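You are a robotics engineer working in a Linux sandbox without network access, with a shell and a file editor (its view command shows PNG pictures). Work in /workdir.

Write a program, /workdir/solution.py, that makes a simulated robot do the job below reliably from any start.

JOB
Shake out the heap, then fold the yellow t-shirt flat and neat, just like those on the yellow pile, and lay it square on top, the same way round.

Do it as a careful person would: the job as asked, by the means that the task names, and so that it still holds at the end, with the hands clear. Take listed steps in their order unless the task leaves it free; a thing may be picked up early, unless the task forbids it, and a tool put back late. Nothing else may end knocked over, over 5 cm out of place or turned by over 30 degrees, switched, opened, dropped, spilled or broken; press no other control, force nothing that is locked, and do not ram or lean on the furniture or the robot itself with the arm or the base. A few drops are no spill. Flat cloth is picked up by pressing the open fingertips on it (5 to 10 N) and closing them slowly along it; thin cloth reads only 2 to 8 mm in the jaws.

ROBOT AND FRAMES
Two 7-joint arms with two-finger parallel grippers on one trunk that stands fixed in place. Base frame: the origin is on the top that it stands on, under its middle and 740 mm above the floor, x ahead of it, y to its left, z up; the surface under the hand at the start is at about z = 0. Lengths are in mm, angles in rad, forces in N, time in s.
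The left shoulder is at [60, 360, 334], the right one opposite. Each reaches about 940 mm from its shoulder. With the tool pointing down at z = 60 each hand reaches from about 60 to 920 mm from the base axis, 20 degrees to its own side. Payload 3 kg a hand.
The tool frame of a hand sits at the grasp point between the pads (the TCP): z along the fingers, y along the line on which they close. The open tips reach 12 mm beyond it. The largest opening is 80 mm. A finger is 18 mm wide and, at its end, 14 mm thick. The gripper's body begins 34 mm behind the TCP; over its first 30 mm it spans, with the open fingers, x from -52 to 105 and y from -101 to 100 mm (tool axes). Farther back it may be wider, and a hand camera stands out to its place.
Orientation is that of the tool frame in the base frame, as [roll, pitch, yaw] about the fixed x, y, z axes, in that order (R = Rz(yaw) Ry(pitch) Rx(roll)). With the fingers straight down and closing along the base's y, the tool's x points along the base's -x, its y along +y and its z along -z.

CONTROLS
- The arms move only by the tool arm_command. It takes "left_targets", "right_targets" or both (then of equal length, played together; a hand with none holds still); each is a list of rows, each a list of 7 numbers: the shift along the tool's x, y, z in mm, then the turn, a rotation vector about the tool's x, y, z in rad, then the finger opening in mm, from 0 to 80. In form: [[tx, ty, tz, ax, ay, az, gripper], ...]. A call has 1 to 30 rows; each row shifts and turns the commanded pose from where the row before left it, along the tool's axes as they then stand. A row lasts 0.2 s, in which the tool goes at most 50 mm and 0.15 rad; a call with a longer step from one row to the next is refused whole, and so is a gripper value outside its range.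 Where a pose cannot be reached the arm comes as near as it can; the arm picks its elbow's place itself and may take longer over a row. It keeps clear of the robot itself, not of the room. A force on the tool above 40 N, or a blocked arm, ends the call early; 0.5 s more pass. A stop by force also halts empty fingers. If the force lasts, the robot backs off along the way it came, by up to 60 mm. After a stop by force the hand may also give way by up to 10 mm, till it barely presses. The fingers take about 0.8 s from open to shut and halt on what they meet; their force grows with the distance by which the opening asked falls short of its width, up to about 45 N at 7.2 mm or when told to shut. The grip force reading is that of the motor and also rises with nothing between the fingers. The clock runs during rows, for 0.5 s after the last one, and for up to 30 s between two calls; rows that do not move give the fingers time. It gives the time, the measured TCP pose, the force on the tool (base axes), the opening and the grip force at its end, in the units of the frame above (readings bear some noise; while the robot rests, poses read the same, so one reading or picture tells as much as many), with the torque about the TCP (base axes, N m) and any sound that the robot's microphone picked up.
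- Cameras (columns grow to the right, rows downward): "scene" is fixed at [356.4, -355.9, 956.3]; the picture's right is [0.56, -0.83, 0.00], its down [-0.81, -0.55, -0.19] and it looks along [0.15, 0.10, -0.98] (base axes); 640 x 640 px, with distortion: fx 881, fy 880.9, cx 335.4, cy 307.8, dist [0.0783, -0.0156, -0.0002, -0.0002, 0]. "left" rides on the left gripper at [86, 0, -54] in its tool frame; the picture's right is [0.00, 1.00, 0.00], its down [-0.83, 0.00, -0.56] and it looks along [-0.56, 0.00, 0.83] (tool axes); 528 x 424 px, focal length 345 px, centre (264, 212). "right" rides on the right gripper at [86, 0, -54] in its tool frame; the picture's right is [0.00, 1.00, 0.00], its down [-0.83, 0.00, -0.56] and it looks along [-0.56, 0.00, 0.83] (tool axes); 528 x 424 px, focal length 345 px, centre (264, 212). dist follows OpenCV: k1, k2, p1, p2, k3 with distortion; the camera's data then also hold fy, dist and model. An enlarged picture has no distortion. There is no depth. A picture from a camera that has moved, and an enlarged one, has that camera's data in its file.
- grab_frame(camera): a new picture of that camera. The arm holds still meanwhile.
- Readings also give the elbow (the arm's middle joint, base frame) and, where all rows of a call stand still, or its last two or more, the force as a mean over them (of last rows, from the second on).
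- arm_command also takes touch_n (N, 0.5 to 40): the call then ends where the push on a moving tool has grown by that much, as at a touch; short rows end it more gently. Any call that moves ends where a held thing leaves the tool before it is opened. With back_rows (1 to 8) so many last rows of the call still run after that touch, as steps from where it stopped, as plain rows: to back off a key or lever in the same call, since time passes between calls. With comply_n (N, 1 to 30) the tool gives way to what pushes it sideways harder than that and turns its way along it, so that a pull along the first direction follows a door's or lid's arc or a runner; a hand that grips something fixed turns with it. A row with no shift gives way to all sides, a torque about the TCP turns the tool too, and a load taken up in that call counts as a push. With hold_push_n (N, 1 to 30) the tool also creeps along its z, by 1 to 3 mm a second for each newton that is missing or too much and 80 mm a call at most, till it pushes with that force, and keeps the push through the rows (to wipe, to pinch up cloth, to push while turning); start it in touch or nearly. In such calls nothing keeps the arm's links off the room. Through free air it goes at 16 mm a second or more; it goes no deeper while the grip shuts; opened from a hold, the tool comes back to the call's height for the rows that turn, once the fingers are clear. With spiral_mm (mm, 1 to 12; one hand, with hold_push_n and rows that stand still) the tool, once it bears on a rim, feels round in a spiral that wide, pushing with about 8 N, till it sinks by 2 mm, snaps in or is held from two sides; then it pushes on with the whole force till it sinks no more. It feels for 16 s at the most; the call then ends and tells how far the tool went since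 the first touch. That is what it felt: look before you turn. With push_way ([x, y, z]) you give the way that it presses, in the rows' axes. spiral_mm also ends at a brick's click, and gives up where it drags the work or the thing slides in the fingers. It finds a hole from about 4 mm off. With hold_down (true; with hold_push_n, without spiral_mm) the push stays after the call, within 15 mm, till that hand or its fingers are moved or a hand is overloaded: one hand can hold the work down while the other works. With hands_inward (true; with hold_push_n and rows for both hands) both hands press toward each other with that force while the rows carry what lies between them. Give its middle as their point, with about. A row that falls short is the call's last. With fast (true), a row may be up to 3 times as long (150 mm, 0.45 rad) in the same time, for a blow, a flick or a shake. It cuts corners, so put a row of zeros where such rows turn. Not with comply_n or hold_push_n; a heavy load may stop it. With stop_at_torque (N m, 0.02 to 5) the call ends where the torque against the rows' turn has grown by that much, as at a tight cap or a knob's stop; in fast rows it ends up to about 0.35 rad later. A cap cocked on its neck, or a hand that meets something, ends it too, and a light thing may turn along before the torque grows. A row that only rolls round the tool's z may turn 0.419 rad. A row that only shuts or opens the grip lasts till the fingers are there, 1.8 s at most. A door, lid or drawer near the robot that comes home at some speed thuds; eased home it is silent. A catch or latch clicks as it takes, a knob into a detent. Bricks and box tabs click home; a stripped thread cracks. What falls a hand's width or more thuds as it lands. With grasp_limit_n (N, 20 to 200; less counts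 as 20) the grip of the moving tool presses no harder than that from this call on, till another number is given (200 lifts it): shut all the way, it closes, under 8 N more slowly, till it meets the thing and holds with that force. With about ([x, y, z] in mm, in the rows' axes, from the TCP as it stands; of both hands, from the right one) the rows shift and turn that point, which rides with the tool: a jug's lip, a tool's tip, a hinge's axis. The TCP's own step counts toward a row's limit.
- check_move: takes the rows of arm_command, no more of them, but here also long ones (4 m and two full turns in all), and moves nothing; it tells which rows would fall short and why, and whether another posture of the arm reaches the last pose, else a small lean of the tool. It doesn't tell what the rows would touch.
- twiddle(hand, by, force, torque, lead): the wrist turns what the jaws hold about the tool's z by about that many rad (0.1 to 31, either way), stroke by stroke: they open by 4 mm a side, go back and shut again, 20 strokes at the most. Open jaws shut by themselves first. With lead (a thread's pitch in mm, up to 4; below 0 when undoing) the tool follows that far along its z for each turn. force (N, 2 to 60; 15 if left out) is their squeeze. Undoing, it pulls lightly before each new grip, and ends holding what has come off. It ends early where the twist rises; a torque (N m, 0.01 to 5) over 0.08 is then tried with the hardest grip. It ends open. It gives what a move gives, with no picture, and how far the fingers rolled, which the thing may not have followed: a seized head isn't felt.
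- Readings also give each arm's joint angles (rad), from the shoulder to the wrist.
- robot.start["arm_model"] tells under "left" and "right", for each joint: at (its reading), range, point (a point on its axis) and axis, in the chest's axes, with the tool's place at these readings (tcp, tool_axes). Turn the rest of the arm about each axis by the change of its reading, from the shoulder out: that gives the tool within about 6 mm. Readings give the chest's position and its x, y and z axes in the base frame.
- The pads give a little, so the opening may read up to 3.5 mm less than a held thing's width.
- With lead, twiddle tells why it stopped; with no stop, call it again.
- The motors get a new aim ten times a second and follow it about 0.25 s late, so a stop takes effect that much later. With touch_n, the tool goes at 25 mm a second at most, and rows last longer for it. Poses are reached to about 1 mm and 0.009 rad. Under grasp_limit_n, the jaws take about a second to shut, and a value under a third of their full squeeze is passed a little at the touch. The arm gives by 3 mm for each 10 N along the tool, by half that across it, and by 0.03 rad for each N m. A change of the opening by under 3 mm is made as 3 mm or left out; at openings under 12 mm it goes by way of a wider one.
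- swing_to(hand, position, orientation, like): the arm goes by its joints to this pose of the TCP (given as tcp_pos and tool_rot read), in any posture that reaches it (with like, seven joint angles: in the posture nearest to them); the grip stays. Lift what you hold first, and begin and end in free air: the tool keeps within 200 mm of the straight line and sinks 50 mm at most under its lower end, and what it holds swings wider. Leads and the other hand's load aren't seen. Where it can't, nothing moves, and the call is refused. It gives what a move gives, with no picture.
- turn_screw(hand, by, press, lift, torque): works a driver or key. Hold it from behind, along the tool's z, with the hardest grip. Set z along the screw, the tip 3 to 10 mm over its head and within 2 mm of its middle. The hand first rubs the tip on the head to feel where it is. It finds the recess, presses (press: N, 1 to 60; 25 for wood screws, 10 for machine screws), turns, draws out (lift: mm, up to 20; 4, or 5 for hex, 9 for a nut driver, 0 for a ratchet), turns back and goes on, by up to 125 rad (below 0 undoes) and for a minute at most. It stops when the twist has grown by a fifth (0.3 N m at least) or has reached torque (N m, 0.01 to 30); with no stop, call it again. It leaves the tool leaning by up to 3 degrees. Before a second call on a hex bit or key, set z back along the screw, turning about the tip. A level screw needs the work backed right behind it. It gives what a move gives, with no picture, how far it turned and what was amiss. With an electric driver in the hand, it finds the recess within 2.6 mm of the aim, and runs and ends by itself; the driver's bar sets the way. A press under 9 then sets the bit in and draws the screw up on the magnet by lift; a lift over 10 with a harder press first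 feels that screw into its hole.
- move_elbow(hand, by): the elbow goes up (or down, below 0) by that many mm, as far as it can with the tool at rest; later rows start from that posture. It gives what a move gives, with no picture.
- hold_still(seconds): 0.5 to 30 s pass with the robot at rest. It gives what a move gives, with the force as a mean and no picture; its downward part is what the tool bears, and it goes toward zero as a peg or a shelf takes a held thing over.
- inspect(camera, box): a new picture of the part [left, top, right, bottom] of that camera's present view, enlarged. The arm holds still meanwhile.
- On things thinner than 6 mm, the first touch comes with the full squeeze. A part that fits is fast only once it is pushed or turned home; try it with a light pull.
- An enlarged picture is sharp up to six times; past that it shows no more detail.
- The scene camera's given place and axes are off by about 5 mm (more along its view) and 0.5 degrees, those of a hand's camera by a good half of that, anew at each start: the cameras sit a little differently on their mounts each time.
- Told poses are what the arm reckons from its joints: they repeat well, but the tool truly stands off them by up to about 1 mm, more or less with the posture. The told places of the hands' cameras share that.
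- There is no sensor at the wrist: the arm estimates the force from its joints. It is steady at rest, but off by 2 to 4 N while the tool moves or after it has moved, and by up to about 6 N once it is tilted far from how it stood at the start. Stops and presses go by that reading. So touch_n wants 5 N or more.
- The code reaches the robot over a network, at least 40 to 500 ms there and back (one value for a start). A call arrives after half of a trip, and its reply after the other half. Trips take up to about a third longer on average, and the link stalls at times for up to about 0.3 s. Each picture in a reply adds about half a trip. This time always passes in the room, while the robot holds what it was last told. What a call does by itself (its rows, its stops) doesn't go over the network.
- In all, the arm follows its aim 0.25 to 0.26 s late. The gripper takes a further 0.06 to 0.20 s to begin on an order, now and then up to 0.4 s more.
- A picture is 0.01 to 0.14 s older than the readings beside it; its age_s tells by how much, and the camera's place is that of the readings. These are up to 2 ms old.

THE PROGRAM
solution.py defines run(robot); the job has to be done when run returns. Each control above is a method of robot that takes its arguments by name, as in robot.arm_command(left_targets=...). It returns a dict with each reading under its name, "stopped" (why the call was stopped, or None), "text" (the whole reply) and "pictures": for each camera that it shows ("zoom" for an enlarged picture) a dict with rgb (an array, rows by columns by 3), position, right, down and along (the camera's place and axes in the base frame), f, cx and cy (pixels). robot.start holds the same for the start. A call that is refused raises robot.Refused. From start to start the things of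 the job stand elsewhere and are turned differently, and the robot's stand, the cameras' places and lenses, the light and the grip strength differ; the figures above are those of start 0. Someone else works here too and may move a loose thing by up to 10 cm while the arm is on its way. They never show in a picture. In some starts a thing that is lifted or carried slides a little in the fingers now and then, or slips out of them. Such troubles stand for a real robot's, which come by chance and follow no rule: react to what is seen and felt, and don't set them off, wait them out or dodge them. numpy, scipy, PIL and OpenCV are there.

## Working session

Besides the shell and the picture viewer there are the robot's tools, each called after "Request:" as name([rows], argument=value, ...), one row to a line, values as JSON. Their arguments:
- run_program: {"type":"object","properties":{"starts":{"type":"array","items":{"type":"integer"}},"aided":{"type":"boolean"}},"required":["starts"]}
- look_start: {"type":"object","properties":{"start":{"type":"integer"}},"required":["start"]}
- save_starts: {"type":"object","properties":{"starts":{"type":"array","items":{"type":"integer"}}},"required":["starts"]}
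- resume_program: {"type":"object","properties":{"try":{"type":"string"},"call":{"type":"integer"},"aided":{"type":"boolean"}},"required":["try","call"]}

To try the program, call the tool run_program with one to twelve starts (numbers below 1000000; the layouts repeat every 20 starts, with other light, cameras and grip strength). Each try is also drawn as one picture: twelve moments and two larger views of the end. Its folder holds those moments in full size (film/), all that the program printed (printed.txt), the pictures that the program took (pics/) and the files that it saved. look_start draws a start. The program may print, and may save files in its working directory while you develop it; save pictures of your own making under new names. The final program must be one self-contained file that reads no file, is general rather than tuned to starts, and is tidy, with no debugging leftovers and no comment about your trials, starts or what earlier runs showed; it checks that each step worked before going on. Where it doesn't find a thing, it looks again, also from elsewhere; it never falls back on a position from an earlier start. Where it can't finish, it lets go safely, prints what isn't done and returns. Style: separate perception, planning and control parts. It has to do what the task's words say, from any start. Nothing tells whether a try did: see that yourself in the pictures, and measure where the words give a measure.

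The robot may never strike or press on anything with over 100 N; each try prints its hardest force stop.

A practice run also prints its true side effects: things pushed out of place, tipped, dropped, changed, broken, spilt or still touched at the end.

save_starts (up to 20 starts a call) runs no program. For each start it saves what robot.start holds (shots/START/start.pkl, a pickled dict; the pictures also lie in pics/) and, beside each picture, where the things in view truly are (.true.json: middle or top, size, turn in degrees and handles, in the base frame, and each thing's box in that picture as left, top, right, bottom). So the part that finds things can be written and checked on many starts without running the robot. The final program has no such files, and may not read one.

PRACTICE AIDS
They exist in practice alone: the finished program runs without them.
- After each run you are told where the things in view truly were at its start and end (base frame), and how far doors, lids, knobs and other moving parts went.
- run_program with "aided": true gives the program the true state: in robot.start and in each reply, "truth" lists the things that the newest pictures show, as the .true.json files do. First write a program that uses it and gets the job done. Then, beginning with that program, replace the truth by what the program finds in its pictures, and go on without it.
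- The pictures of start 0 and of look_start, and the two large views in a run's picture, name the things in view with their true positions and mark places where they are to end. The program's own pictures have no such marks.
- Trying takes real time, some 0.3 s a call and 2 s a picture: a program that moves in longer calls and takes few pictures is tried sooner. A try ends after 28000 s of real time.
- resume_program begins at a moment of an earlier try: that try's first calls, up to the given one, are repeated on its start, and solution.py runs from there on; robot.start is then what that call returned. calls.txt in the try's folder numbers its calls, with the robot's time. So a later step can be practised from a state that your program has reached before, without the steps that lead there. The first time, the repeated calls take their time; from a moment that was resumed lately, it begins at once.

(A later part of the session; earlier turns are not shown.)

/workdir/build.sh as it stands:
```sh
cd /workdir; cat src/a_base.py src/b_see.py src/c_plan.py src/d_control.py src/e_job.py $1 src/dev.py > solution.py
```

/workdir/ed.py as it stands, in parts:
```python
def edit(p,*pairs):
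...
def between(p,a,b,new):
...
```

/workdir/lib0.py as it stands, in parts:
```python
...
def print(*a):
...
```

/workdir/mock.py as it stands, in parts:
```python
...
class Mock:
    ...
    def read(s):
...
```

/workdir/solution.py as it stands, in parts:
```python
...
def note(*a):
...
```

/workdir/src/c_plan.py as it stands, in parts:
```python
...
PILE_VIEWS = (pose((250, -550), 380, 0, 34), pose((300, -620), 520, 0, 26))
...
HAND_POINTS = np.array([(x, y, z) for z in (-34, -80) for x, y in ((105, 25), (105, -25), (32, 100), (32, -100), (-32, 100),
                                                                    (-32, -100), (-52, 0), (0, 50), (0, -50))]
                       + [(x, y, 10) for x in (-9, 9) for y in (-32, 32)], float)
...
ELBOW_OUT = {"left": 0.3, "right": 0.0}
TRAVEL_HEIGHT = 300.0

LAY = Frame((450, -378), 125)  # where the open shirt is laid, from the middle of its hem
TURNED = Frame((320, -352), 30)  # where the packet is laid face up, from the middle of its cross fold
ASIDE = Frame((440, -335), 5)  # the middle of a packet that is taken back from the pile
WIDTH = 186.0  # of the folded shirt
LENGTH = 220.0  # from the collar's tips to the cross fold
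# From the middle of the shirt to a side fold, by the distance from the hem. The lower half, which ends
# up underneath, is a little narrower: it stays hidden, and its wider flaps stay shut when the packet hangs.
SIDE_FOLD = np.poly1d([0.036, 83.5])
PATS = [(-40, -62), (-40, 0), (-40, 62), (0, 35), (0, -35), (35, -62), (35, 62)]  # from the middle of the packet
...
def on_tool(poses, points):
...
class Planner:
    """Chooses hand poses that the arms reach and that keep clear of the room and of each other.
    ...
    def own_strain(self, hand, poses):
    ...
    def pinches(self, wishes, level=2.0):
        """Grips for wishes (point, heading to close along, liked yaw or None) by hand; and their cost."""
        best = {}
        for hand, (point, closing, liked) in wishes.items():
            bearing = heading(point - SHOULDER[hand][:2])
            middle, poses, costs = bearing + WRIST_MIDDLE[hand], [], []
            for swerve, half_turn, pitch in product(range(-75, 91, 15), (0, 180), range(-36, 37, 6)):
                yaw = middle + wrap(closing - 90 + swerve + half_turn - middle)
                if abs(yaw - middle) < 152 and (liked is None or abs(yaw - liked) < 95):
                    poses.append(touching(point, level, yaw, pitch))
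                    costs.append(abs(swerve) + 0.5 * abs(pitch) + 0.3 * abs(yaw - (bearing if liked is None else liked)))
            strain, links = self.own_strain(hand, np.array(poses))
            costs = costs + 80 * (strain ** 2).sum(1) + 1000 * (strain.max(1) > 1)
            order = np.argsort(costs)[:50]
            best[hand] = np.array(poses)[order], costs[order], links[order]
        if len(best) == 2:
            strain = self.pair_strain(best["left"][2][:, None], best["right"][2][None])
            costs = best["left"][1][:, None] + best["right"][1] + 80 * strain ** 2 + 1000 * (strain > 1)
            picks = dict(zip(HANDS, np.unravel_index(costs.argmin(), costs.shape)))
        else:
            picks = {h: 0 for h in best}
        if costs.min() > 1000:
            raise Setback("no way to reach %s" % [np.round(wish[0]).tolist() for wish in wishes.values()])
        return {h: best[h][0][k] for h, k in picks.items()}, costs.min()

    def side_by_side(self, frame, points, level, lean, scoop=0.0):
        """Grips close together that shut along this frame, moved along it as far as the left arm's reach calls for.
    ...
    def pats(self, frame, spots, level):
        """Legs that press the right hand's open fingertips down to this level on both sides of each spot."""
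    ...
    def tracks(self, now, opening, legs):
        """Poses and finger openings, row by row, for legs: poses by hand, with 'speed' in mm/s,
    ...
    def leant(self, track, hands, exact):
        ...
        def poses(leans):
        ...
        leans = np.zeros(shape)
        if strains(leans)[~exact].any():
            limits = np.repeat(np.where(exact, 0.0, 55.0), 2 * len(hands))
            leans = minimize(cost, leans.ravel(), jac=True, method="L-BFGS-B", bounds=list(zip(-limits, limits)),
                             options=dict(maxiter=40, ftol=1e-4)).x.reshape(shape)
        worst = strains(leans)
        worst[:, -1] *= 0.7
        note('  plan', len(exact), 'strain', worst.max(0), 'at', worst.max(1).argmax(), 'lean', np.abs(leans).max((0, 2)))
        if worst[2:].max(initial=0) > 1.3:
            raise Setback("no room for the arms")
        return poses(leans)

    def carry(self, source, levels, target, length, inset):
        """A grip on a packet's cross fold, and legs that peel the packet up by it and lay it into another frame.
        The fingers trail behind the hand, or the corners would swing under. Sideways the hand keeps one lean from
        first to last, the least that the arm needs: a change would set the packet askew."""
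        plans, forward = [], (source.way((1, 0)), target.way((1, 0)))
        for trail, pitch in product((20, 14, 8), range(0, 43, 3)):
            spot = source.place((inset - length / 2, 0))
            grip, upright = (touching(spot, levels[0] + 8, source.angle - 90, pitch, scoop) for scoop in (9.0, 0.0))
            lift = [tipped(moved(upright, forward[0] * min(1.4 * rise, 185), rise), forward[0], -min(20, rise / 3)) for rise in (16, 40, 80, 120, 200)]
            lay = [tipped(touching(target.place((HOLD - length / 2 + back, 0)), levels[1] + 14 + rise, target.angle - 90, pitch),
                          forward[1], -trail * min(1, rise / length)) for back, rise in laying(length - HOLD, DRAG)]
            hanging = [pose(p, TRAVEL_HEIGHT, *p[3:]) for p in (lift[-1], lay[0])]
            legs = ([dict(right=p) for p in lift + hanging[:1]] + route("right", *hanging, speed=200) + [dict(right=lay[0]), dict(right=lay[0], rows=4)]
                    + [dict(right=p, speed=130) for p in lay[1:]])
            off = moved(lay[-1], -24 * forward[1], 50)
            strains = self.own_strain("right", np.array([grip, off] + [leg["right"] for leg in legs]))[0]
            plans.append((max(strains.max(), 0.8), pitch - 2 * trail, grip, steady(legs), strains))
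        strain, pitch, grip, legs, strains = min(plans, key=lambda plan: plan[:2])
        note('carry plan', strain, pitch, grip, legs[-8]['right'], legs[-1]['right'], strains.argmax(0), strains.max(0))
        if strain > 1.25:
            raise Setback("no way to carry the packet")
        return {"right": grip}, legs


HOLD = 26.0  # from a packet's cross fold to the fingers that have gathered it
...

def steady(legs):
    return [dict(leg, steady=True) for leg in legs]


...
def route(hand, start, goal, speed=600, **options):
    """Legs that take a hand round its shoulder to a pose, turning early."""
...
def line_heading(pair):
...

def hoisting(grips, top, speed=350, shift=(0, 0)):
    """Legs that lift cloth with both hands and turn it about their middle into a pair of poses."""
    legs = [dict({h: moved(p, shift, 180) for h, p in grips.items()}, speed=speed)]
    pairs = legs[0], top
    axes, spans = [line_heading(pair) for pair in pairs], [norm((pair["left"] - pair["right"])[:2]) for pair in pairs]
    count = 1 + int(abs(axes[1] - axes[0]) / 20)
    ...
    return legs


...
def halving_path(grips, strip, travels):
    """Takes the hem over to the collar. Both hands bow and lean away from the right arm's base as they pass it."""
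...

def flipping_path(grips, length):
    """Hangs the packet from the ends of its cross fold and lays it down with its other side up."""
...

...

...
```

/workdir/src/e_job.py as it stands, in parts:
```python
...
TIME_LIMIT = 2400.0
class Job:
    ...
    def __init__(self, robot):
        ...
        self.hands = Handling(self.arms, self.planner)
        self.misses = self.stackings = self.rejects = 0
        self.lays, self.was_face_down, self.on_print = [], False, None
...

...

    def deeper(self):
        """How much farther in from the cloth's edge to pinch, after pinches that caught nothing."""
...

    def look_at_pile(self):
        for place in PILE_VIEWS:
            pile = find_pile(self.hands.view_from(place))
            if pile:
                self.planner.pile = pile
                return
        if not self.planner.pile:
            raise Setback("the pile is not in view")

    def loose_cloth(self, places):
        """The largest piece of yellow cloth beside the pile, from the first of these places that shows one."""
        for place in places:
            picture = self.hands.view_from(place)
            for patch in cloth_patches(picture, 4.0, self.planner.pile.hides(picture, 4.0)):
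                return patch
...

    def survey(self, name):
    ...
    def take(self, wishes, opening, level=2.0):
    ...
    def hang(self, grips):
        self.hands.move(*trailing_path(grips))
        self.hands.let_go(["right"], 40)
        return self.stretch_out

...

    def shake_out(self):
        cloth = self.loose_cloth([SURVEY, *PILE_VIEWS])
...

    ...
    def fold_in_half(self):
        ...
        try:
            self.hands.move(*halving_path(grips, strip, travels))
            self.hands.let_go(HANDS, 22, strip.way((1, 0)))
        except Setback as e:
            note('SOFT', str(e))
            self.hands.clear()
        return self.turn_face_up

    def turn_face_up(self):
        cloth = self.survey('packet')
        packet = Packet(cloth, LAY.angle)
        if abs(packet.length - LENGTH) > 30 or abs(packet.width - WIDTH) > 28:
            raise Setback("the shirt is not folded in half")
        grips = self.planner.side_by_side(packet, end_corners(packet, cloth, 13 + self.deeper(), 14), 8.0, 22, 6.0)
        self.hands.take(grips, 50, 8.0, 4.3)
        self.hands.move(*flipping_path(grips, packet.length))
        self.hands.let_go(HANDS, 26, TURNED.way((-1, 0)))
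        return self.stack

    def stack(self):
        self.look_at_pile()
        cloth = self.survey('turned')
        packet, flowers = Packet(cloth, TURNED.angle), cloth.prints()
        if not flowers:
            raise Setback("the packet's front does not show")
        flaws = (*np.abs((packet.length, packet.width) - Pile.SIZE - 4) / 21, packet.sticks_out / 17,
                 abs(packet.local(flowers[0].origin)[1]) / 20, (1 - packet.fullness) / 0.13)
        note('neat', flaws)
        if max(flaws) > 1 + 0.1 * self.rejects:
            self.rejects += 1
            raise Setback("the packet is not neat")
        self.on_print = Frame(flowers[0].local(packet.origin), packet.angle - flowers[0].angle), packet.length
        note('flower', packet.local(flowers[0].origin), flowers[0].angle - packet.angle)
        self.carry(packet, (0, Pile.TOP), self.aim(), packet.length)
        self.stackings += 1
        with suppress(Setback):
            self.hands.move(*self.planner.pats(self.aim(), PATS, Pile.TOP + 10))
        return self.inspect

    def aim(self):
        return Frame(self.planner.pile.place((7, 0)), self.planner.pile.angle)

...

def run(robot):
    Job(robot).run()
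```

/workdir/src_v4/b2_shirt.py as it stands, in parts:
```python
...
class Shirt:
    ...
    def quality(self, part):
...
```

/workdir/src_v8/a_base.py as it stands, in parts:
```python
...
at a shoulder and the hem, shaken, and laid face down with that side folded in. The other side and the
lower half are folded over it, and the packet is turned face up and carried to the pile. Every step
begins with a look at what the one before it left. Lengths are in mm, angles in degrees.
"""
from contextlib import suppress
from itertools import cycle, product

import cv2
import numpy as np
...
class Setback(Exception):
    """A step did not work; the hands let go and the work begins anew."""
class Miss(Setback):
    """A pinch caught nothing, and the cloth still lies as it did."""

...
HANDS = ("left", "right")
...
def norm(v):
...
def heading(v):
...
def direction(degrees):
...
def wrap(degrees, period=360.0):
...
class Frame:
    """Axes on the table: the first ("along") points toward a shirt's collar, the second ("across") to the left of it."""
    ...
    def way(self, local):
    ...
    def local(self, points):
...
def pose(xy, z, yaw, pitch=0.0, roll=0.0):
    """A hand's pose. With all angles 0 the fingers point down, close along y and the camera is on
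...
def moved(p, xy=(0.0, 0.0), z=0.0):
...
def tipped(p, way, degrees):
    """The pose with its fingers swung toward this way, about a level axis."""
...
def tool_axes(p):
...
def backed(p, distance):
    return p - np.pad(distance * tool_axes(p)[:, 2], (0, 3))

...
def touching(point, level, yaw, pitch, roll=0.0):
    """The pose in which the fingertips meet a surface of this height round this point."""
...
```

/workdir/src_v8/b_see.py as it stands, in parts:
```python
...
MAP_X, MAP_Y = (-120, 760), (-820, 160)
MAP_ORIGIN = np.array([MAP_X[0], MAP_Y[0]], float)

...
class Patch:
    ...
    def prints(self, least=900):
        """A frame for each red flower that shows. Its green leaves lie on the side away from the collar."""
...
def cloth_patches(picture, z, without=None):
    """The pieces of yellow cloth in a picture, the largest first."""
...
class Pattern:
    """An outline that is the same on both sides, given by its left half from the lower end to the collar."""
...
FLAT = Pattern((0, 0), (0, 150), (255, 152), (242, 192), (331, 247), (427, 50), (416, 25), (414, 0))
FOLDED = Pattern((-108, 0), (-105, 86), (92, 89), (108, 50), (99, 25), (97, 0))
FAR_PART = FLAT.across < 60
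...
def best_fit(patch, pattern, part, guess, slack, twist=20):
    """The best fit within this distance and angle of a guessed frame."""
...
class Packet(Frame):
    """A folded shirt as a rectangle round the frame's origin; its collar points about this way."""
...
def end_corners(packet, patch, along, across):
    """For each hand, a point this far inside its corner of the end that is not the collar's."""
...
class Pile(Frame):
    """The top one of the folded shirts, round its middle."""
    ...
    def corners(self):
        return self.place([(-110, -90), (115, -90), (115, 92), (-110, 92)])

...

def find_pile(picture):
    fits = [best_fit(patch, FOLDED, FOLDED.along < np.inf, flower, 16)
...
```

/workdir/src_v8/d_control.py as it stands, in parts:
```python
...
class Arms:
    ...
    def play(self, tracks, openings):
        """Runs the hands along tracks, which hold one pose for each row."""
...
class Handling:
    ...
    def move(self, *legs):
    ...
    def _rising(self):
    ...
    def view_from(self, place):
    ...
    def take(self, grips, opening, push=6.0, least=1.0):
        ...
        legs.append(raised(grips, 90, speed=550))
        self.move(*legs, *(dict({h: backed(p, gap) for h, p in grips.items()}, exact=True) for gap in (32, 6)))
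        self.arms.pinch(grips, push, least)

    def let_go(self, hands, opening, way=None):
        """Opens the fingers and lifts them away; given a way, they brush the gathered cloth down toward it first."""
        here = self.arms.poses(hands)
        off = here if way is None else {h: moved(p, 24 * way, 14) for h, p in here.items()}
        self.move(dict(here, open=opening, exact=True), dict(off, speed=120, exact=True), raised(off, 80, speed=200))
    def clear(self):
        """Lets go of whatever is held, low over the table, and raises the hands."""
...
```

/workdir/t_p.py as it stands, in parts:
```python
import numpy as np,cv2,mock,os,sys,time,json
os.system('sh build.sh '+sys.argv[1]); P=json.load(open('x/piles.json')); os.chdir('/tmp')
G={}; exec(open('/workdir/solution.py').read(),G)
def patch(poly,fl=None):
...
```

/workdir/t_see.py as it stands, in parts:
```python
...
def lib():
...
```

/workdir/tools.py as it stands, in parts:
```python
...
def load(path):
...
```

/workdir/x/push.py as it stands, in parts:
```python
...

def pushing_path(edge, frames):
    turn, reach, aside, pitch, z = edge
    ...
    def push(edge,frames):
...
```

```bash
cd /workdir && cat > t_nr.py <<'E'
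import numpy as np
from t_see import lib
G=lib(); G['note']=lambda *a:None; globals().update({k:v for k,v in G.items() if not k.startswith('__')})
Pl=Planner()
np.set_printoptions(precision=2,suppress=True,linewidth=200)
g=dict(left=np.array([499,-293,16.78,-132,-22,0]),right=np.array([372,-374,16.48,36,18,0]))
strip=Frame((316,-177),126)
legs=halving_path(g,strip,dict(left=348,right=330))
P=np.array([l['left'] for l in legs]); print(np.column_stack([P,Pl.own_strain('left',P)[0]]))
P=np.array([backed(g['left'],x) for x in (0,6,32)]+[moved(g['left'],z=90)]); print(np.column_stack([P,Pl.own_strain('left',P)[0]]))
print(on_tool(P[2:3],HAND_POINTS)[0].round())
E
python3 t_nr.py; grep -h -A12 "no room" runs/029_*/log.txt | grep -A12 -B1 "no room" | grep -E "STEP|no room" | head -30; grep -l "no room" runs/029_*/log.txt
```

```text
[[ 498.46 -292.22   34.7  -132.    -22.03    0.      0.      0.53    0.71]
 [ 495.62 -288.13   61.17 -132.    -22.16    0.      0.      0.26    1.06]
 [ 485.71 -273.84  102.68 -132.    -22.65    0.      0.      0.      1.34]
 [ 469.96 -251.1   138.6  -132.    -23.44    0.      0.      0.      0.87]
 [ 449.47 -221.45  166.63 -132.    -24.52    0.      0.      0.      0.  ]
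 [ 425.64 -186.89  185.   -132.    -25.8     0.      0.      0.      0.  ]
 [ 400.05 -149.81  192.58 -132.    -27.11    0.      0.      0.      0.  ]
 [ 374.38 -112.8   189.   -132.    -28.19    0.      0.      0.      0.  ]
 [ 350.22  -78.48  174.63 -132.    -28.64    0.      0.      0.      0.  ]
 [ 329.02  -49.34  150.6  -132.    -28.01    0.      0.      0.      0.  ]
 [ 312.01  -27.52  118.68 -132.    -25.9     0.      0.      0.      0.  ]
 [ 302.1   -16.43   89.   -132.    -23.01    0.      0.      0.      0.  ]
 [ 296.71  -11.91   62.51 -132.    -19.86    0.      0.      0.      0.  ]
 [ 294.45  -11.46   40.78 -132.    -17.      0.      0.      0.      0.  ]
 [ 294.45  -11.46   40.78 -132.    -17.      0.      0.      0.      0.  ]]
[[ 499.   -293.     16.78 -132.    -22.      0.      0.      0.65    0.64]
 [ 500.5  -291.33   22.34 -132.    -22.      0.      0.      0.61    0.77]
 [ 507.02 -284.09   46.45 -132.    -22.      0.      0.      0.45    1.33]
 [ 499.   -293.    106.78 -132.    -22.      0.      0.      0.31    0.2 ]]
[[ 599. -219.   39.]
 [ 562. -186.   39.]
 [ 610. -319.   66.]
 [ 461. -186.   66.]
 [ 570. -364.   90.]
 [ 421. -230.   90.]
 [ 483. -310.   97.]
 [ 553. -308.   78.]
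 [ 478. -241.   78.]
 [ 611. -206.   81.]
 [ 574. -173.   81.]
 [ 621. -307.  109.]
 [ 473. -173.  109.]
 [ 582. -351.  133.]
 [ 433. -217.  133.]
 [ 495. -298.  140.]
 [ 564. -295.  121.]
 [ 490. -228.  121.]
 [ 475. -272.   41.]
 [ 523. -314.   41.]
 [ 486. -259.   34.]
 [ 534. -302.   34.]]
SETBACK no room for the arms
STEP begin
SETBACK no room for the arms
STEP begin
SETBACK no room for the arms
STEP begin
SETBACK no room for the arms
STEP begin
SETBACK no room for the arms
STEP begin
SETBACK no room for the arms
STEP begin
SETBACK no room for the arms
STEP begin
SETBACK no room for the arms
STEP begin
SETBACK no room for the arms
STEP begin
SETBACK no room for the arms
STEP begin
SETBACK no room for the arms
STEP begin
runs/029_start52/log.txt
runs/029_start54/log.txt
runs/029_start56/log.txt
runs/029_start59/log.txt
runs/029_start62/log.txt
runs/029_start63/log.txt
```

```bash
cd /workdir && for d in runs/029_* runs/028_* runs/027_*; do grep -h -A1 -E "^look (packet|turned)|^neat" $d/log.txt | grep -E "^packet|^flower" | cut -c1-90 | tr '\n' ';' | sed "s|^|$d |"; echo; done 2>/dev/null | grep packet | cut -c1-330; grep -h -A3 "look stacked" runs/029_*/log.txt | grep stacked | head; grep -h -B3 "look stacked" runs/029_*/log.txt | grep "TRUE " | cut -c1-200
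```

```text
runs/029_start53 packet [259 -125] 129 size 233 177 out 2.50 full 0.95;packet [409 -306] 28 size 249 190 out 4.65 full 0.94;flower [7.34 7.38] 9.07;
runs/029_start55 packet [252 -123] 127 size 225 194 out 2.30 full 0.93;packet [405 -311] 26 size 232 199 out 5.60 full 0.94;flower [5.98 -14.63] 6.30;packet [262 -130] 129 size 215 181 out 1.49 full 0.94;packet [405 -303] 35 size 219 195 out 6.97 full 0.95;flower [3.09 -4.15] 9.56;
runs/029_start57 packet [269 -128] 128 size 220 183 out 5.69 full 0.95;packet [402 -304] 35 size 228 191 out 8.20 full 0.94;flower [0.16 -3.23] 13.06;
runs/029_start58 packet [265 -115] 122 size 226 212 out 6.69 full 0.93;packet [408 -312] 32 size 234 210 out 9.06 full 0.95;packet [261 -118] 122 size 233 189 out 8.23 full 0.95;packet [414 -304] 32 size 245 202 out 7.90 full 0.93;flower [10.94 -13.92] 7.46;
runs/029_start59 packet [254 -108] 124 size 225 190 out 2.69 full 0.94;packet [408 -310] 30 size 236 202 out 4.93 full 0.93;flower [2.68 5.23] 16.08;
runs/029_start60 packet [275 -127] 125 size 223 195 out 8.50 full 0.92;packet [391 -306] 43 size 219 208 out 8.43 full 0.93;flower [6.44 -18.74] 15.86;
runs/029_start61 packet [260 -123] 130 size 215 198 out 10.44 full 0.95;packet [404 -315] 31 size 225 207 out 10.29 full 0.94;flower [-3.27 -1.52] 10.48;
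runs/029_start62 packet [257 -137] 130 size 215 183 out 3.23 full 0.95;packet [401 -310] 28 size 230 189 out 8.09 full 0.94;flower [4.48 4.52] 4.17;
runs/029_start63 packet [252 -137] 126 size 217 186 out 2.38 full 0.94;packet [384 -306] 33 size 221 188 out 5.83 full 0.95;flower [7.74 2.90] 16.13;
runs/028_start42 packet [405 -308] 28 size 238 191 out 10.86 full 0.94;
runs/027_start42 packet [405 -308] 28 size 238 191 out 10.53 full 0.94;packet [418 -297] 21 size 235 186 out 7.92 full 0.95;packet [419 -295] 18.43 size 235 188 out 6.96 full 0.94;
look stacked
stacked [-2.26 -4.93] -5.02 7.81
look stacked
stacked [-14.24 -5.88] -7.77 2.05
look stacked
stacked [-4.37 1.43] -0.41 9.74
look stacked
stacked [1.87 -4.56] -2.95 11.28
look stacked
stacked [-0.72 -0.25] -5.59 17.83
 #208 TRUE right [[285 -612 34] [245 -624 53] [221 -566 64] [230 -621 54]] [273 -613 52] 0.27 75 box [[47 -668 60] [251 -708 48] [266 -510 70] [102 -528 51]]
 #102 TRUE right [[206 -521 43] [161 -568 44] [170 -545 63] [123 -606 62]] [209 -594 43] 0.26 86 box [[1.00 -644 58] [183 -673 51] [208 -496 62] [19.00 -476 58]]
 #251 TRUE right [[163 -536 43] [161 -609 43] [193 -549 52] [147 -588 52]] [229 -591 42] 0.28 86 box [[-2.00 -656 67] [208 -691 50] [220 -495 56] [31 -497 50]]
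 #161 TRUE right [[268 -573 56] [245 -616 44] [256 -564 57] [310 -493 11.00]] [308 -598 40] 0.28 87 box [[81 -646 62] [276 -705 44] [305 -486 7.00] [148 -506 50]]
 #107 TRUE right [[358 -565 39] [354 -628 43] [323 -573 63] [294 -617 56]] [349 -589 60] 0.27 78 box [[165 -550 49] [158 -691 44] [343 -697 51] [307 -484 40]]
 #221 TRUE right [[333 -511 49] [351 -598 46] [276 -521 62] [279 -609 54]] [347 -549 43] 0.27 77 box [[143 -522 49] [170 -679 47] [360 -646 51] [323 -466 51]]
```

```bash
cd /workdir && grep -A40 "^neat" runs/029_start57/log.txt | cut -c1-210 | head -40; grep -l "def pats" runs/*/solution.py 2>/dev/null | head; ls runs/029_start57
```

```text
neat [0.25 0.11 0.48 0.16 0.42]
flower [0.16 -3.23] 13.06
carry plan 0.80 -7 [326 -362 23 -55 33 9.00] [281 -583 289 -106 31 -22] [23 -565 71 -94 33 0.00] [17 0 0] [0.61 0.00 0.00]
grips {right:[326 -362 23 -55 33 9.00]}
  plan 10 strain [0.14 0.00 0.00 0.00] at 6 lean [3.49]
 #93 t=299.4/2453  r[327 -366 28] w59.5 F[0, 0, 1] q3=0.1 e[209 -398 622] 
 #94 t=301.2/2473 PUSH r[325 -360 20] w59.5 F[0, -4, 10] q3=0.1 e[217 -398 618] 
 #95 t=303.7/2507 PUSH r[325 -358 18.30] w5.3 F[0, -1, 8] q3=0.1 e[220 -399 616] 
  plan 45 strain [0.61 0.00 0.00 0.00] at 42 lean [0.00]
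 #96 t=310.6/2587  r[270 -581 271] w4.4 F[1, 1, 0] q3=-0.4 e[31 -382 659] 
 #97 t=314.4/2642  r[23 -566 71] w4.4 F[1, 0, 0] q3=-0.9 e[49 -443 650] 
  plan 5 strain [0.53 0.00 0.00 0.00] at 0 lean [4.78]
 #98 t=321.2/2723  r[-1.30 -565 165] w26.4 F[1, 3, 0] q3=-0.9 e[-35 -329 645] 
STEP inspect
  plan 13 strain [0.33 0.00 0.00 0.00] at 2 lean [14.05]
 #99 t=324.8/2730  r[430 -239 500] w79.4 F[-2, 0, 1] q3=0.3 e[96 -339 658] 
 #100 TRUE right [[206 -521 43] [161 -568 44] [170 -545 63] [123 -606 62]] [209 -594 43] 0.26 86 box [[1.00 -644 58] [183 -673 51] [208 -496 62] [19.00 -476 58]]
  plan 6 strain [0.00 0.00 0.00 0.00] at 0 lean [0.00]
 #101 t=327.6/2735  r[250 -551 380] w79.4 F[0, 1, 3] q3=-0.1 e[-43 -328 642] 
 #102 TRUE right [[206 -521 43] [161 -568 44] [170 -545 63] [123 -606 62]] [209 -594 43] 0.26 86 box [[1.00 -644 58] [183 -673 51] [208 -496 62] [19.00 -476 58]]
look stacked
stacked [-14.24 -5.88] -7.77 2.05
carry plan 0.80 -7 [1.56 -556 65 -102 33 9.00] [610 -324 247 -97 31 -22] [353 -347 29 -85 33 -0.00] [1 0 10] [0.66 0.00 0.61]
grips {right:[1.56 -556 65 -102 33 9.00]}
  plan 12 strain [0.47 0.00 0.00 0.00] at 11 lean [5.15]
 #103 t=331.9/2744  r[-0.00 -559 71] w59.5 F[-2, 1, 2] q3=-1.1 e[41 -446 648] 
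 #104 t=333.8/2764 PUSH r[2.20 -556 65] w59.5 F[0, 1, 2] q3=-1.0 e[50 -455 646] 
 #105 t=335.7/2788 PUSH r[4.20 -552 56] w59.7 F[0, 0, 4] q3=-1.0 e[64 -469 642] 
 #106 t=337.6/2819 PUSH r[4.80 -552 56] w59.5 F[-3, -1, 10] q3=-1.0 e[65 -470 641] 
 #107 t=340.0/2878 PUSH r[2.90 -553 59] w5.1 F[-4, 2, 16] q3=-1.0 e[60 -464 644] 
  plan 48 strain [0.67 0.00 0.61 0.00] at 0 lean [0.00]
 #108 t=346.2/2973  r[581 -368 297] w4.8 F[1, 0, -5] q3=-0.2 e[208 -380 624] stopped in row 26 (right hand): the force on the tool passed its limit at 40 N (the readings are from after th
SETBACK stopped in row 26 (right hand): the force on the tool passed its limit at 40 N (the readings are from after the stop); the commanded pose is now the m
  plan 5 strain [0.00 0.00 0.00 0.00] at 0 lean [0.00]
 #109 t=348.1/2997  r[581 -370 122] w4.8 F[0, 1, 2] q3=-0.2 e[225 -346 615] 
 #110 t=349.8/3014  l[484 230 418] w39.7 F[-1, 1, 0] q3=-0.2 e[34 399 657] r[580 -369 121] w39.7 F[0, 1, 2] q3=-0.2 e[225 -346 615] 
  plan 1 strain [0.00 0.00 0.00 0.00 0.00 0.00 0.00] at 0 lean [0.00 0.00]
 #111 t=350.9/3024  l[484 230 418] w39.7 F[1, 1, 0] q3=-0.2 e[34 399 657] r[580 -369 181] w39.7 F[0, 1, 2] q3=-0.2 e[187 -353 635] 
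  plan 3 strain [0.00 0.00 0.00 0.00 0.00 0.00 0.00] at 0 lean [0.00 0.00]
 #112 t=352.3/3038  l[484 230 418] w39.7 F[0, 1, 0] q3=-0.2 e[34 398 657] r[580 -369 370] w39.7 F[1, 0, 0] q3=-0.2 e[107 -367 657] 
runs/025_start42/solution.py
runs/026_start42/solution.py
runs/028_start42/solution.py
runs/029_start52/solution.py
runs/029_start53/solution.py
runs/029_start54/solution.py
runs/029_start55/solution.py
runs/029_start56/solution.py
runs/029_start57/solution.py
runs/029_start58/solution.py
calls.txt
film
film.png
log.txt
pics
printed.txt
solution.py
```

```bash
cd /workdir && cp -r src src_v9 && cat > /tmp/e1.py <<'E'
import sys; sys.path.insert(0,'/workdir')
from ed import *
A,B,C,D,E=['/workdir/src/'+n for n in ('a_base.py','b_see.py','c_plan.py','d_control.py','e_job.py')]
edit(A,('''lower half are folded over it, and the packet is turned face up and carried to the pile. Every step
begins with a look at what the one before it left. Lengths are in mm, angles in degrees.''',
'''lower half are folded over it. Only one hand reaches the pile where it stands, so the pile is slid up
to where both do; the packet is turned face up onto it, and the pile is slid back to its place. Every
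step begins with a look at what the one before it left. Lengths are in mm, angles in degrees.'''),
('from itertools import cycle, product\n','from itertools import cycle, product\nfrom typing import NamedTuple\n'),
('"""A pinch caught nothing, and the cloth still lies as it did."""','"""A step did not work, but it has not disturbed the shirt and can be tried again."""'),
('return p - np.pad(distance * tool_axes(p)[:, 2], (0, 3))','return p - distance * tool_axes(p)[..., 2] @ np.eye(3, 6)'))
edit(B,('FOLDED = Pattern((-108, 0), (-105, 86), (92, 89), (108, 50), (99, 25), (97, 0))','FOLDED = Pattern((-114, 0), (-111, 86), (86, 89), (102, 50), (93, 25), (91, 0))'),
('self.place([(-110, -90), (115, -90), (115, 92), (-110, 92)])','self.place([(-116, -90), (110, -90), (110, 92), (-116, 92)])'))
s=open(B).read(); s=s[:s.index('def find_pile')]+'''def find_pile(picture, least):
    """The pile, if its flower shows and its outline is of at least this quality."""
    fits = [best_fit(patch, FOLDED, FOLDED.along < np.inf, flower, 30)
            for patch in cloth_patches(picture, Pile.TOP - 2) for flower in patch.prints()]
    best = max(fits, key=lambda fit: fit.quality, default=None)
    note('pile', [(f.origin, f.angle, f.quality) for f in fits])
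    return Pile(best.origin, best.angle) if best and best.quality > least else None


def lies_square(picture, pile):
    """Whether a flower shows upright in the middle of this pile, and no cloth reaches far beyond the pile."""
    for patch in cloth_patches(picture, Pile.TOP + 8):
        for flower in patch.prints():
            rim = pile.local(patch.outline)
            offset, twist, overhang = pile.local(flower.origin), wrap(flower.angle - pile.angle), (np.abs(rim) - Pile.SIZE / 2).max()
            note('stacked', offset, twist, overhang, rim.min(0), rim.max(0))
            if np.abs(offset).max() < 28 and abs(twist) < 28 and overhang < 22:
                return True
    return False
'''
open(B,'w').write(s)
edit(C,('''TURNED = Frame((320, -352), 30)  # where the packet is laid face up, from the middle of its cross fold
ASIDE = Frame((440, -335), 5)  # the middle of a packet that is taken back from the pile
''','''STAGE = Frame((331, -435), 3)  # where both hands reach over the pile
BEND = Frame((314, -580), -4)  # where the pile has passed the right arm's base on its way there
'''),
('LENGTH = 220.0  # from the collar\'s tips to the cross fold\n','LENGTH = 220.0  # from the collar\'s tips to the cross fold\nHOLD = 34.0  # from the cross fold to the fingers that have gathered it\n'),
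('''            strain, links = self.own_strain(hand, np.array(poses))
''','''            strain, links = self.own_strain(hand, np.array(poses))
            strain = np.maximum(strain, self.own_strain(hand, backed(np.array(poses), APPROACH))[0] - 0.2)
'''),
('TRAVEL_HEIGHT = 300.0\n','TRAVEL_HEIGHT = 300.0\nAPPROACH = 32.0  # the last stretch to a grip, which goes along the fingers\n'),
('if worst[2:].max(initial=0) > 1.3:','if worst[2:].max(initial=0) > 1.5:'))
between(C,'\n    def carry(self','def steady(legs)','\n\n')
between(C,'def hoisting(','    axes, spans','''def hoisting(grips, top, speed=350, lifts=(180,), slant=0.0):
    """Legs that lift cloth with both hands, slanting toward the left one, and turn it about their middle into a pair of poses."""
    legs = [dict({h: moved(p, slant * z * direction(line_heading(grips)), z) for h, p in grips.items()}, speed=speed) for z in lifts]
    pairs = legs[-1], top
''')
s=open(C).read(); s=s[:s.index('def flipping_path')]+'''def stacking_path(grips, length, pile):
    """Hangs the packet from the ends of its cross fold and lays it on the pile with its other side up, collar first."""
    turn, span = pile.angle + 90 - line_heading(grips), norm((grips["left"] - grips["right"])[:2]) + 3

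    def pair(back, rise, **options):
        return dict({h: touching(pile.place((HOLD - length / 2 + back, side * span / 2)), Pile.TOP + 13 + rise, grips[h][3] + turn, lean)
                     for h, side, lean in zip(HANDS, (1, -1), (-22, -28))}, **options)

    first, *rest = ((min(share, 1) * (length - 8) + 15 * share ** 0.5, share * (length - 18)) for share in (1.08, 0.92, 0.6, 0.4, 0.2, 0.08, 0))
    hoist = hoisting(grips, pair(120, length + 30), 220, (180, 260), 0.2)
    return steady(hoist + [pair(*first), pair(*first, rows=3)] + [pair(*step, speed=150) for step in rest])


class Edge(NamedTuple):
    """How the right hand's open fingers push the pile by one of its edges."""
    way: float  # that the pile then goes, from its heading
    reach: float  # from its middle back to the hand
    aside: float
    pitch: float  # below 0 with the camera on the side away from the pile
    opening: float


FOLD_END, COLLAR_END = Edge(0, 123, -25, -12, 80), Edge(180, 124, 0, 15, 50)
RIGHT_SIDE, LEFT_SIDE = Edge(86, 105, 10, 10, 80), Edge(270, 102, 28, -20, 80)


def over(pile):
    return pose(pile.origin + (85, 0), 380, 0, 34)


def way_to_go(pile, edge, goal):
    return (goal.origin - pile.origin) @ direction(goal.angle + edge.way)


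def steering(pile, edge, goal):
    """Frames through which a push takes the pile toward a goal. Like a cart, it goes the way it points and turns in wide curves."""
    length, shares = way_to_go(pile, edge, goal), (np.arange(8) + 0.5) / 8
    freedom = np.degrees(length / 140)
    turn = np.clip(goal.angle - pile.angle, -freedom, freedom)
    bow = wrap(heading(goal.origin - pile.origin) - edge.way - pile.angle) - turn / 2
    bow = np.sign(bow) * min(abs(bow), 9, (freedom - abs(turn)) / 6)
    angles = pile.angle + turn * shares + 6 * bow * shares * (1 - shares)
    steps = np.cumsum(direction(angles + edge.way).T, axis=0)
    places = pile.origin + steps * length / (steps[-1] @ direction(goal.angle + edge.way))
    return [pile, *map(Pile, places, [*(angles[:-1] + angles[1:]) / 2, pile.angle + turn])]


def homeward_bend(pile, home):
    """Where the pile has to stand for a push on its collar end to bring it home."""
    angle = home.angle / 2 - 4
    lane = Frame(home.origin, (angle + home.angle) / 2)
    return Frame(lane.place((min(pile.origin[0], 305) - home.origin[0], 0)), angle)


def pushing_path(edge, frames):
    """Legs that come down behind the pile, push it through these frames and rise again."""
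    def behind(frame, gap=0.0, rise=0.0):
        ahead = Frame(frame.origin, frame.angle + edge.way)
        yaw = ahead.angle - (180 if edge.pitch > 0 else 360 * (edge.way > 180))
        return pose(ahead.place((-edge.reach - gap, edge.aside * (1 + 0.22 * rise ** 0.5))), 19 + rise, yaw, edge.pitch)

    coming, going = ([dict(right=behind(frame, gap, rise), speed=200 + 2 * rise) for rise in (0, 65, 260)]
                     for frame, gap in ((frames[0], 16), (frames[-1], 8)))
    return coming[2:] + steady(coming[1::-1] + [dict(right=behind(frame), speed=90) for frame in frames] + going[:2]) + going[2:]
'''
open(C,'w').write(s)
edit(D,('for gap in (32, 6)','for gap in (APPROACH, 6)'),
('''    def let_go(self, hands, opening, way=None):''','''    def push(self, edge, frames):
        path = pushing_path(edge, frames)
        legs, now = self._rising()
        legs += route("right", now["right"], path[0]["right"], open=edge.opening) + path[1:]
        self.arms.play(*Planner().tracks(self.arms.poses(), self.arms.opening, legs))

    def let_go(self, hands, opening, way=None, tip=0.0):'''),
('{h: moved(p, 24 * way, 14) for h, p in here.items()}','{h: tipped(moved(p, 24 * way, 14), way, tip) for h, p in here.items()}'))
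between(E,'        self.misses = self.stackings','    def deeper','''        self.misses = self.rejects = 0
        self.lays, self.was_face_down, self.stacked = [], False, False
        self.home = None  # the pile's place, while the pile is away from it
        self.far_ways = cycle([(10, 40), (65,)])

    def run(self):
        step, trouble = self.begin, "it would not open out"
        for _ in range(300):
            if step is None:
                return
            if self.arms.readings["t"] > TIME_LIMIT + (0 if step == self.stretch_out else 500):
                break
            try:
                note('STEP', step.__name__)
                step, self.misses = step(), 0
            except Setback as setback:
                note('SETBACK', str(setback)[:150])
                trouble, self.misses = str(setback), self.misses + 1
                self.hands.clear()
                if not isinstance(setback, Miss) or self.misses > 4:
                    step, self.misses = self.begin, 0
        self.hands.clear()
        print("Not done: the shirt does not lie folded and square on the pile in its place. Last trouble:", trouble)

''')
between(E,'    def look_at_pile','    def loose_cloth','''    def look_at_pile(self):
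        """Finds the pile anew. While cloth hides it, it is taken to stand where it was last seen or pushed."""
        known = self.planner.pile
        for place in ([over(known)] if known else []) + list(PILE_VIEWS):
            pile = find_pile(self.hands.view_from(place), 0.45 if self.stacked else 0.6)
            if pile:
                self.planner.pile = pile
                break
        if not self.planner.pile:
            raise Setback("the pile is not in view")
        return self.planner.pile

''')
edit(E,('''        self.hands.let_go(["right"], 40)
        return self.stretch_out''','''        self.hands.let_go(["right"], 40)
        return self.return_pile if self.home else self.stretch_out'''))
between(E,'    def carry(self','    def shake_out','''    def slide(self, edge, goal, tolerance):
        """Pushes the pile by this edge until it has come as far as the goal."""
        for _ in range(2):
            if way_to_go(self.planner.pile, edge, goal) < tolerance:
                return
            frames = steering(self.planner.pile, edge, goal)
            note('push', edge.way, 'goal', goal.origin, goal.angle, 'plan', frames[-1].origin, frames[-1].angle)
            try:
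                self.hands.push(edge, frames)
                self.planner.pile = frames[-1]
            except Setback as e:
                note('SOFT', str(e)[:100])
                self.hands.clear()
            self.look_at_pile()

    def face_down_packet(self):
        cloth = self.survey('packet')
        packet = Packet(cloth, LAY.angle)
        flaws = (*np.abs((packet.length + 4, packet.width + 4) - Pile.SIZE) / 19, packet.sticks_out / 15, (1 - packet.fullness) / 0.13)
        note('neat', flaws)
        if max(flaws) > 1 + 0.12 * self.rejects + 0.15 * bool(self.home):
            self.rejects += 1
            raise Setback("the packet is not neat")
        return packet, cloth

    def begin(self):
        self.hands.clear()
        self.stacked = False
        self.look_at_pile()
        return self.shake_out

''')
between(E,'        try:\n            self.hands.move(*halving_path','def run(robot)','''        self.hands.move(*halving_path(grips, strip, travels))
        self.hands.let_go(HANDS, 22, strip.way((1, 0)))
        return self.fetch_pile

    def fetch_pile(self):
        """With a neat packet ready, slides the pile round the right arm's base to where both hands reach over it."""
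        self.face_down_packet()
        pile = self.look_at_pile()
        self.home = self.home or pile
        if self.misses:
            self.slide(LEFT_SIDE, BEND, 30)
        self.slide(FOLD_END, Frame((BEND.origin[0], self.planner.pile.origin[1]), BEND.angle), 10)
        if self.planner.pile.origin[0] > BEND.origin[0] - 25:
            self.slide(RIGHT_SIDE, STAGE, 10)
        pile = self.planner.pile
        if np.abs(pile.origin - STAGE.origin).max() > 17 or abs(pile.angle - STAGE.angle) > 8:
            raise Miss("the pile is out of the hands' reach")
        return self.stack

    def stack(self):
        packet, cloth = self.face_down_packet()
        grips = self.planner.side_by_side(packet, end_corners(packet, cloth, 13 + self.deeper(), 14), 8.0, 22, 6.0)
        self.hands.take(grips, 50, 8.0, 4.3)
        self.hands.move(*stacking_path(grips, packet.length, self.planner.pile))
        self.hands.let_go(HANDS, 26, self.planner.pile.way((-1, 0)), 10)
        return self.smooth

    def smooth(self):
        self.check_stack()
        with suppress(Setback):
            self.hands.move(*self.planner.pats(self.planner.pile, PATS, Pile.TOP + 10))
        self.check_stack()
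        self.stacked = True
        return self.return_pile

    def check_stack(self):
        if not lies_square(self.hands.view_from(over(self.planner.pile)), self.planner.pile):
            raise Setback("the packet does not lie square on the pile")

    def return_pile(self):
        self.look_at_pile()
        self.slide(LEFT_SIDE, homeward_bend(self.planner.pile, self.home), 14)
        for edge in (COLLAR_END, RIGHT_SIDE, LEFT_SIDE, FOLD_END):
            self.slide(edge, self.home, 14)
        pile = self.planner.pile
        note('home', self.home.local(pile.origin), pile.angle - self.home.angle)
        if norm(pile.origin - self.home.origin) > 35 or abs(pile.angle - self.home.angle) > 18:
            raise Miss("the pile is not back in its place")
        self.home = None
        return self.check_stack if self.stacked else self.stretch_out


''')
E
python3 /tmp/e1.py && sh build.sh && python3 -c "import ast;ast.parse(open('solution.py').read())" && cat > t_mock.py <<'E'
import numpy as np,cv2,mock,os,sys,time,json
os.system('sh build.sh'); PP=json.load(open('x/piles.json')); os.chdir('/tmp')
G={}; exec(open('/workdir/solution.py').read(),G)
def patch(poly,fl=None):
    m=np.zeros((980,880),'u1'); cv2.fillPoly(m,[(np.array(poly)-G['MAP_ORIGIN']).astype('i4')],1)
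    c=cv2.findContours(m,cv2.RETR_EXTERNAL,cv2.CHAIN_APPROX_NONE)[0][0]; P=G['Patch'](c,np.zeros((980,880,3),'u1')); P.prints=lambda least=0:[fl] if fl else []; return P
F=G['Frame']; L=G['LAY']; C=np.array([(0,-150),(255,-152),(242,-192),(331,-247),(406,-93),(427,-50),(414,0),(427,50),(406,93),(0,93)])
C[-1]=(0,85); side=L.place(np.minimum(C,[999,95])); strip=L.place([(0,-85),(406,-96),(427,-50),(414,0),(427,50),(406,96),(0,85)]); pack=L.place(np.clip(C,[205,-93],[999,93]))
D=F((0,0),66); D.origin=np.array([367,-448])-D.place((0,-150))
diag=D.place([(0,-150),(255,-152),(242,-192),(331,-247),(427,-50),(414,0),(427,50),(331,247)])
G['Pile'].hides=lambda *a:None; G['lies_square']=lambda *a:True
pp=G['pushing_path']; V='v' in sys.argv; W='w' in sys.argv
for s in [a for a in sys.argv[1:] if a.isdigit()]:
  x,y,h=PP[s]; st=[G['Pile']((x,y),h)]; print('=====',s,PP[s])
  def path(edge,frames):
      st[0]=frames[-1]; return pp(edge,frames)
  G['pushing_path']=path; G['find_pile']=lambda *a:st[0]
  seq=[patch(x) for x in ([(214,-361),(305,-461),(426,-356),(342,-251)],[(572,-446),(380,-100),(270,-20),(200,-100)],diag,side)]+[patch(strip),patch(pack),patch(pack)]
  seq.insert(3,patch(side,L))
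  if not W: seq=seq[-2:]
  it=iter(seq); G['cloth_patches']=lambda *a,**k:[x for x in [next(it)] if x]
  G['note']=lambda *a:print(' '.join(G['_f'](x) for x in a)) if V or a[0] in('SETBACK','SOFT','push','home','grips') or (a[0]=='  plan' and max(a[3])>0.85) else None
  t=time.time(); M=mock.Mock(verbose=V); J=G['Job'](M)
  if not W: J.planner.pile=st[0]; J.begin=J.fetch_pile
  J.run(); print('time',M.t,time.time()-t)
E
python3 t_mock.py 14 2 7
```

```text
===== 14 [101.0, -553.0, 3.39]
   SWING right [-0.29 -0.16  0.47  1.76  0.18  2.1   0.2 ] -> [ 0.11 -0.14  0.11  1.76  0.15  2.09  0.25]
push 0 goal [314 -553] -4.00 plan [314 -553] -4.00
  plan 33 strain [1.38 0.00 0.00 0.00] at 30 lean [11.63]
BAD  t=13.3 30 {'r': ([180, -591, 51], 'err 0', 'mar 0.03 j4', 'own 31', 'q3 -2.0')} gap (465, 6, 1, 1) jump 0.23
push 86 goal [331 -435] 3.00 plan [331 -435] 3.00
grips {left:[392 -153 23 -145 -22 -6.00] right:[268 -239 23 35 22 6.00]}
  plan 20 strain [0.00 0.00 0.00 0.47 0.00 0.00 0.92] at 19 lean [11.51 8.57]
  plan 40 strain [0.00 0.22 0.00 0.50 0.00 0.00 0.90] at 0 lean [0.00 0.00]
BAD  t=41.1 10 {'l': ([250, -360, 70], 'err 0', 'mar 0.87 j6', 'own 304', 'q3 -0.0'), 'r': ([258, -519, 70], 'err 0', 'mar 0.14 j4', 'own 120', 'q3 -0.9')} gap (7, 9, 5, 0) jump 0.12
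  plan 5 strain [0.00 0.00 1.39 0.38 0.00 0.00 1.00] at 2 lean [5.78 3.51]
BAD  t=42.6 5 {'l': ([226, -361, 164], 'err 0', 'mar 0.84 j6', 'own 301', 'q3 0.2'), 'r': ([235, -520, 164], 'err 0', 'mar 0.14 j4', 'own 114', 'q3 -0.7')} gap (-5, 2, 5, 0) jump 0.21
  plan 17 strain [0.00 0.00 0.34 0.12 0.00 0.00 0.88] at 0 lean [23 13.15]
push 270 goal [305 -551] -2.30 plan [317 -552] -2.30
push 180 goal [101 -553] 3.39 plan [101 -553] 3.39
  plan 29 strain [1.40 0.00 1.68 0.00] at 7 lean [7.14]
SOFT no room for the arms
home [-0.00 0.00] 0.00
time 74.80000000000001 4.137017726898193
===== 2 [249.0, -578.0, 6.57]
   SWING right [-0.29 -0.16  0.47  1.76  0.18  2.1   0.2 ] -> [ 0.11 -0.14  0.11  1.76  0.15  2.09  0.25]
push 0 goal [314 -578] -4.00 plan [314 -578] -4.00
  plan 25 strain [0.96 0.00 0.00 0.00] at 22 lean [7.86]
BAD  t=12.1 25 {'r': ([175, -682, 279], 'err 3', 'mar 0.00 j4', 'own 75', 'q3 -2.2')} gap (364, 24, 5, 1) jump 0.77
push 86 goal [331 -435] 3.00 plan [331 -435] 3.00
   SWING right [ 1.61  0.89 -2.02  1.69  0.53  2.38 -0.49] -> [ 0.11 -0.14  0.11  1.76  0.15  2.09  0.25]
grips {left:[392 -153 23 -145 -22 -6.00] right:[268 -239 23 35 22 6.00]}
  plan 20 strain [0.00 0.00 0.00 0.47 0.00 0.00 0.92] at 19 lean [11.51 8.57]
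  plan 40 strain [0.00 0.22 0.00 0.50 0.00 0.00 0.90] at 0 lean [0.00 0.00]
BAD  t=41.6 10 {'l': ([250, -360, 70], 'err 0', 'mar 0.87 j6', 'own 304', 'q3 -0.0'), 'r': ([258, -519, 70], 'err 0', 'mar 0.14 j4', 'own 120', 'q3 -0.8')} gap (7, 9, 5, 0) jump 0.12
  plan 5 strain [0.00 0.00 1.40 0.38 0.00 0.00 1.01] at 2 lean [5.95 3.83]
BAD  t=43.1 5 {'l': ([226, -361, 164], 'err 0', 'mar 0.82 j6', 'own 299', 'q3 0.2'), 'r': ([234, -520, 164], 'err 0', 'mar 0.14 j4', 'own 114', 'q3 -0.7')} gap (-5, 2, 5, 0) jump 0.20
  plan 17 strain [0.00 0.00 0.34 0.13 0.00 0.00 0.88] at 0 lean [23 13.05]
push 270 goal [305 -575] -0.71 plan [312 -575] -0.71
push 180 goal [249 -578] 6.57 plan [249 -578] 6.57
  plan 21 strain [0.00 0.00 1.39 0.00] at 7 lean [0.00]
home [-0.00 0.00] 0.00
time 78.80000000000001 3.9511191844940186
===== 7 [187.0, -580.0, -10.04]
   SWING right [-0.29 -0.16  0.47  1.76  0.18  2.1   0.2 ] -> [ 0.11 -0.14  0.11  1.76  0.15  2.09  0.25]
push 0 goal [314 -580] -4.00 plan [314 -580] -4.00
  plan 28 strain [1.81 0.00 0.19 0.00] at 7 lean [7.57]
SOFT no room for the arms
push 86 goal [331 -435] 3.00 plan [331 -435] 3.00
grips {left:[392 -153 23 -145 -22 -6.00] right:[268 -239 23 35 22 6.00]}
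  plan 20 strain [0.00 0.00 0.00 0.47 0.00 0.00 0.92] at 19 lean [11.51 8.57]
  plan 40 strain [0.00 0.22 0.00 0.50 0.00 0.00 0.90] at 0 lean [0.00 0.00]
BAD  t=37.1 10 {'l': ([250, -360, 70], 'err 0', 'mar 0.87 j6', 'own 304', 'q3 -0.0'), 'r': ([258, -519, 70], 'err 0', 'mar 0.14 j4', 'own 120', 'q3 -0.8')} gap (7, 9, 5, 0) jump 0.11
  plan 5 strain [0.00 0.00 1.40 0.38 0.00 0.00 1.01] at 2 lean [5.88 3.70]
BAD  t=38.6 5 {'l': ([226, -361, 164], 'err 0', 'mar 0.83 j6', 'own 300', 'q3 0.2'), 'r': ([234, -520, 164], 'err 0', 'mar 0.14 j4', 'own 114', 'q3 -0.7')} gap (-5, 2, 5, 0) jump 0.21
  plan 17 strain [0.00 0.00 0.34 0.12 0.00 0.00 0.88] at 0 lean [23 13.16]
push 270 goal [303 -600] -9.02 plan [303 -600] -9.02
push 180 goal [187 -580] -10.04 plan [187 -580] -10.04
  plan 21 strain [0.00 0.00 1.05 0.00] at 7 lean [0.00]
home [0.00 0.00] 0.00
time 75.10000000000001 4.122449159622192
```

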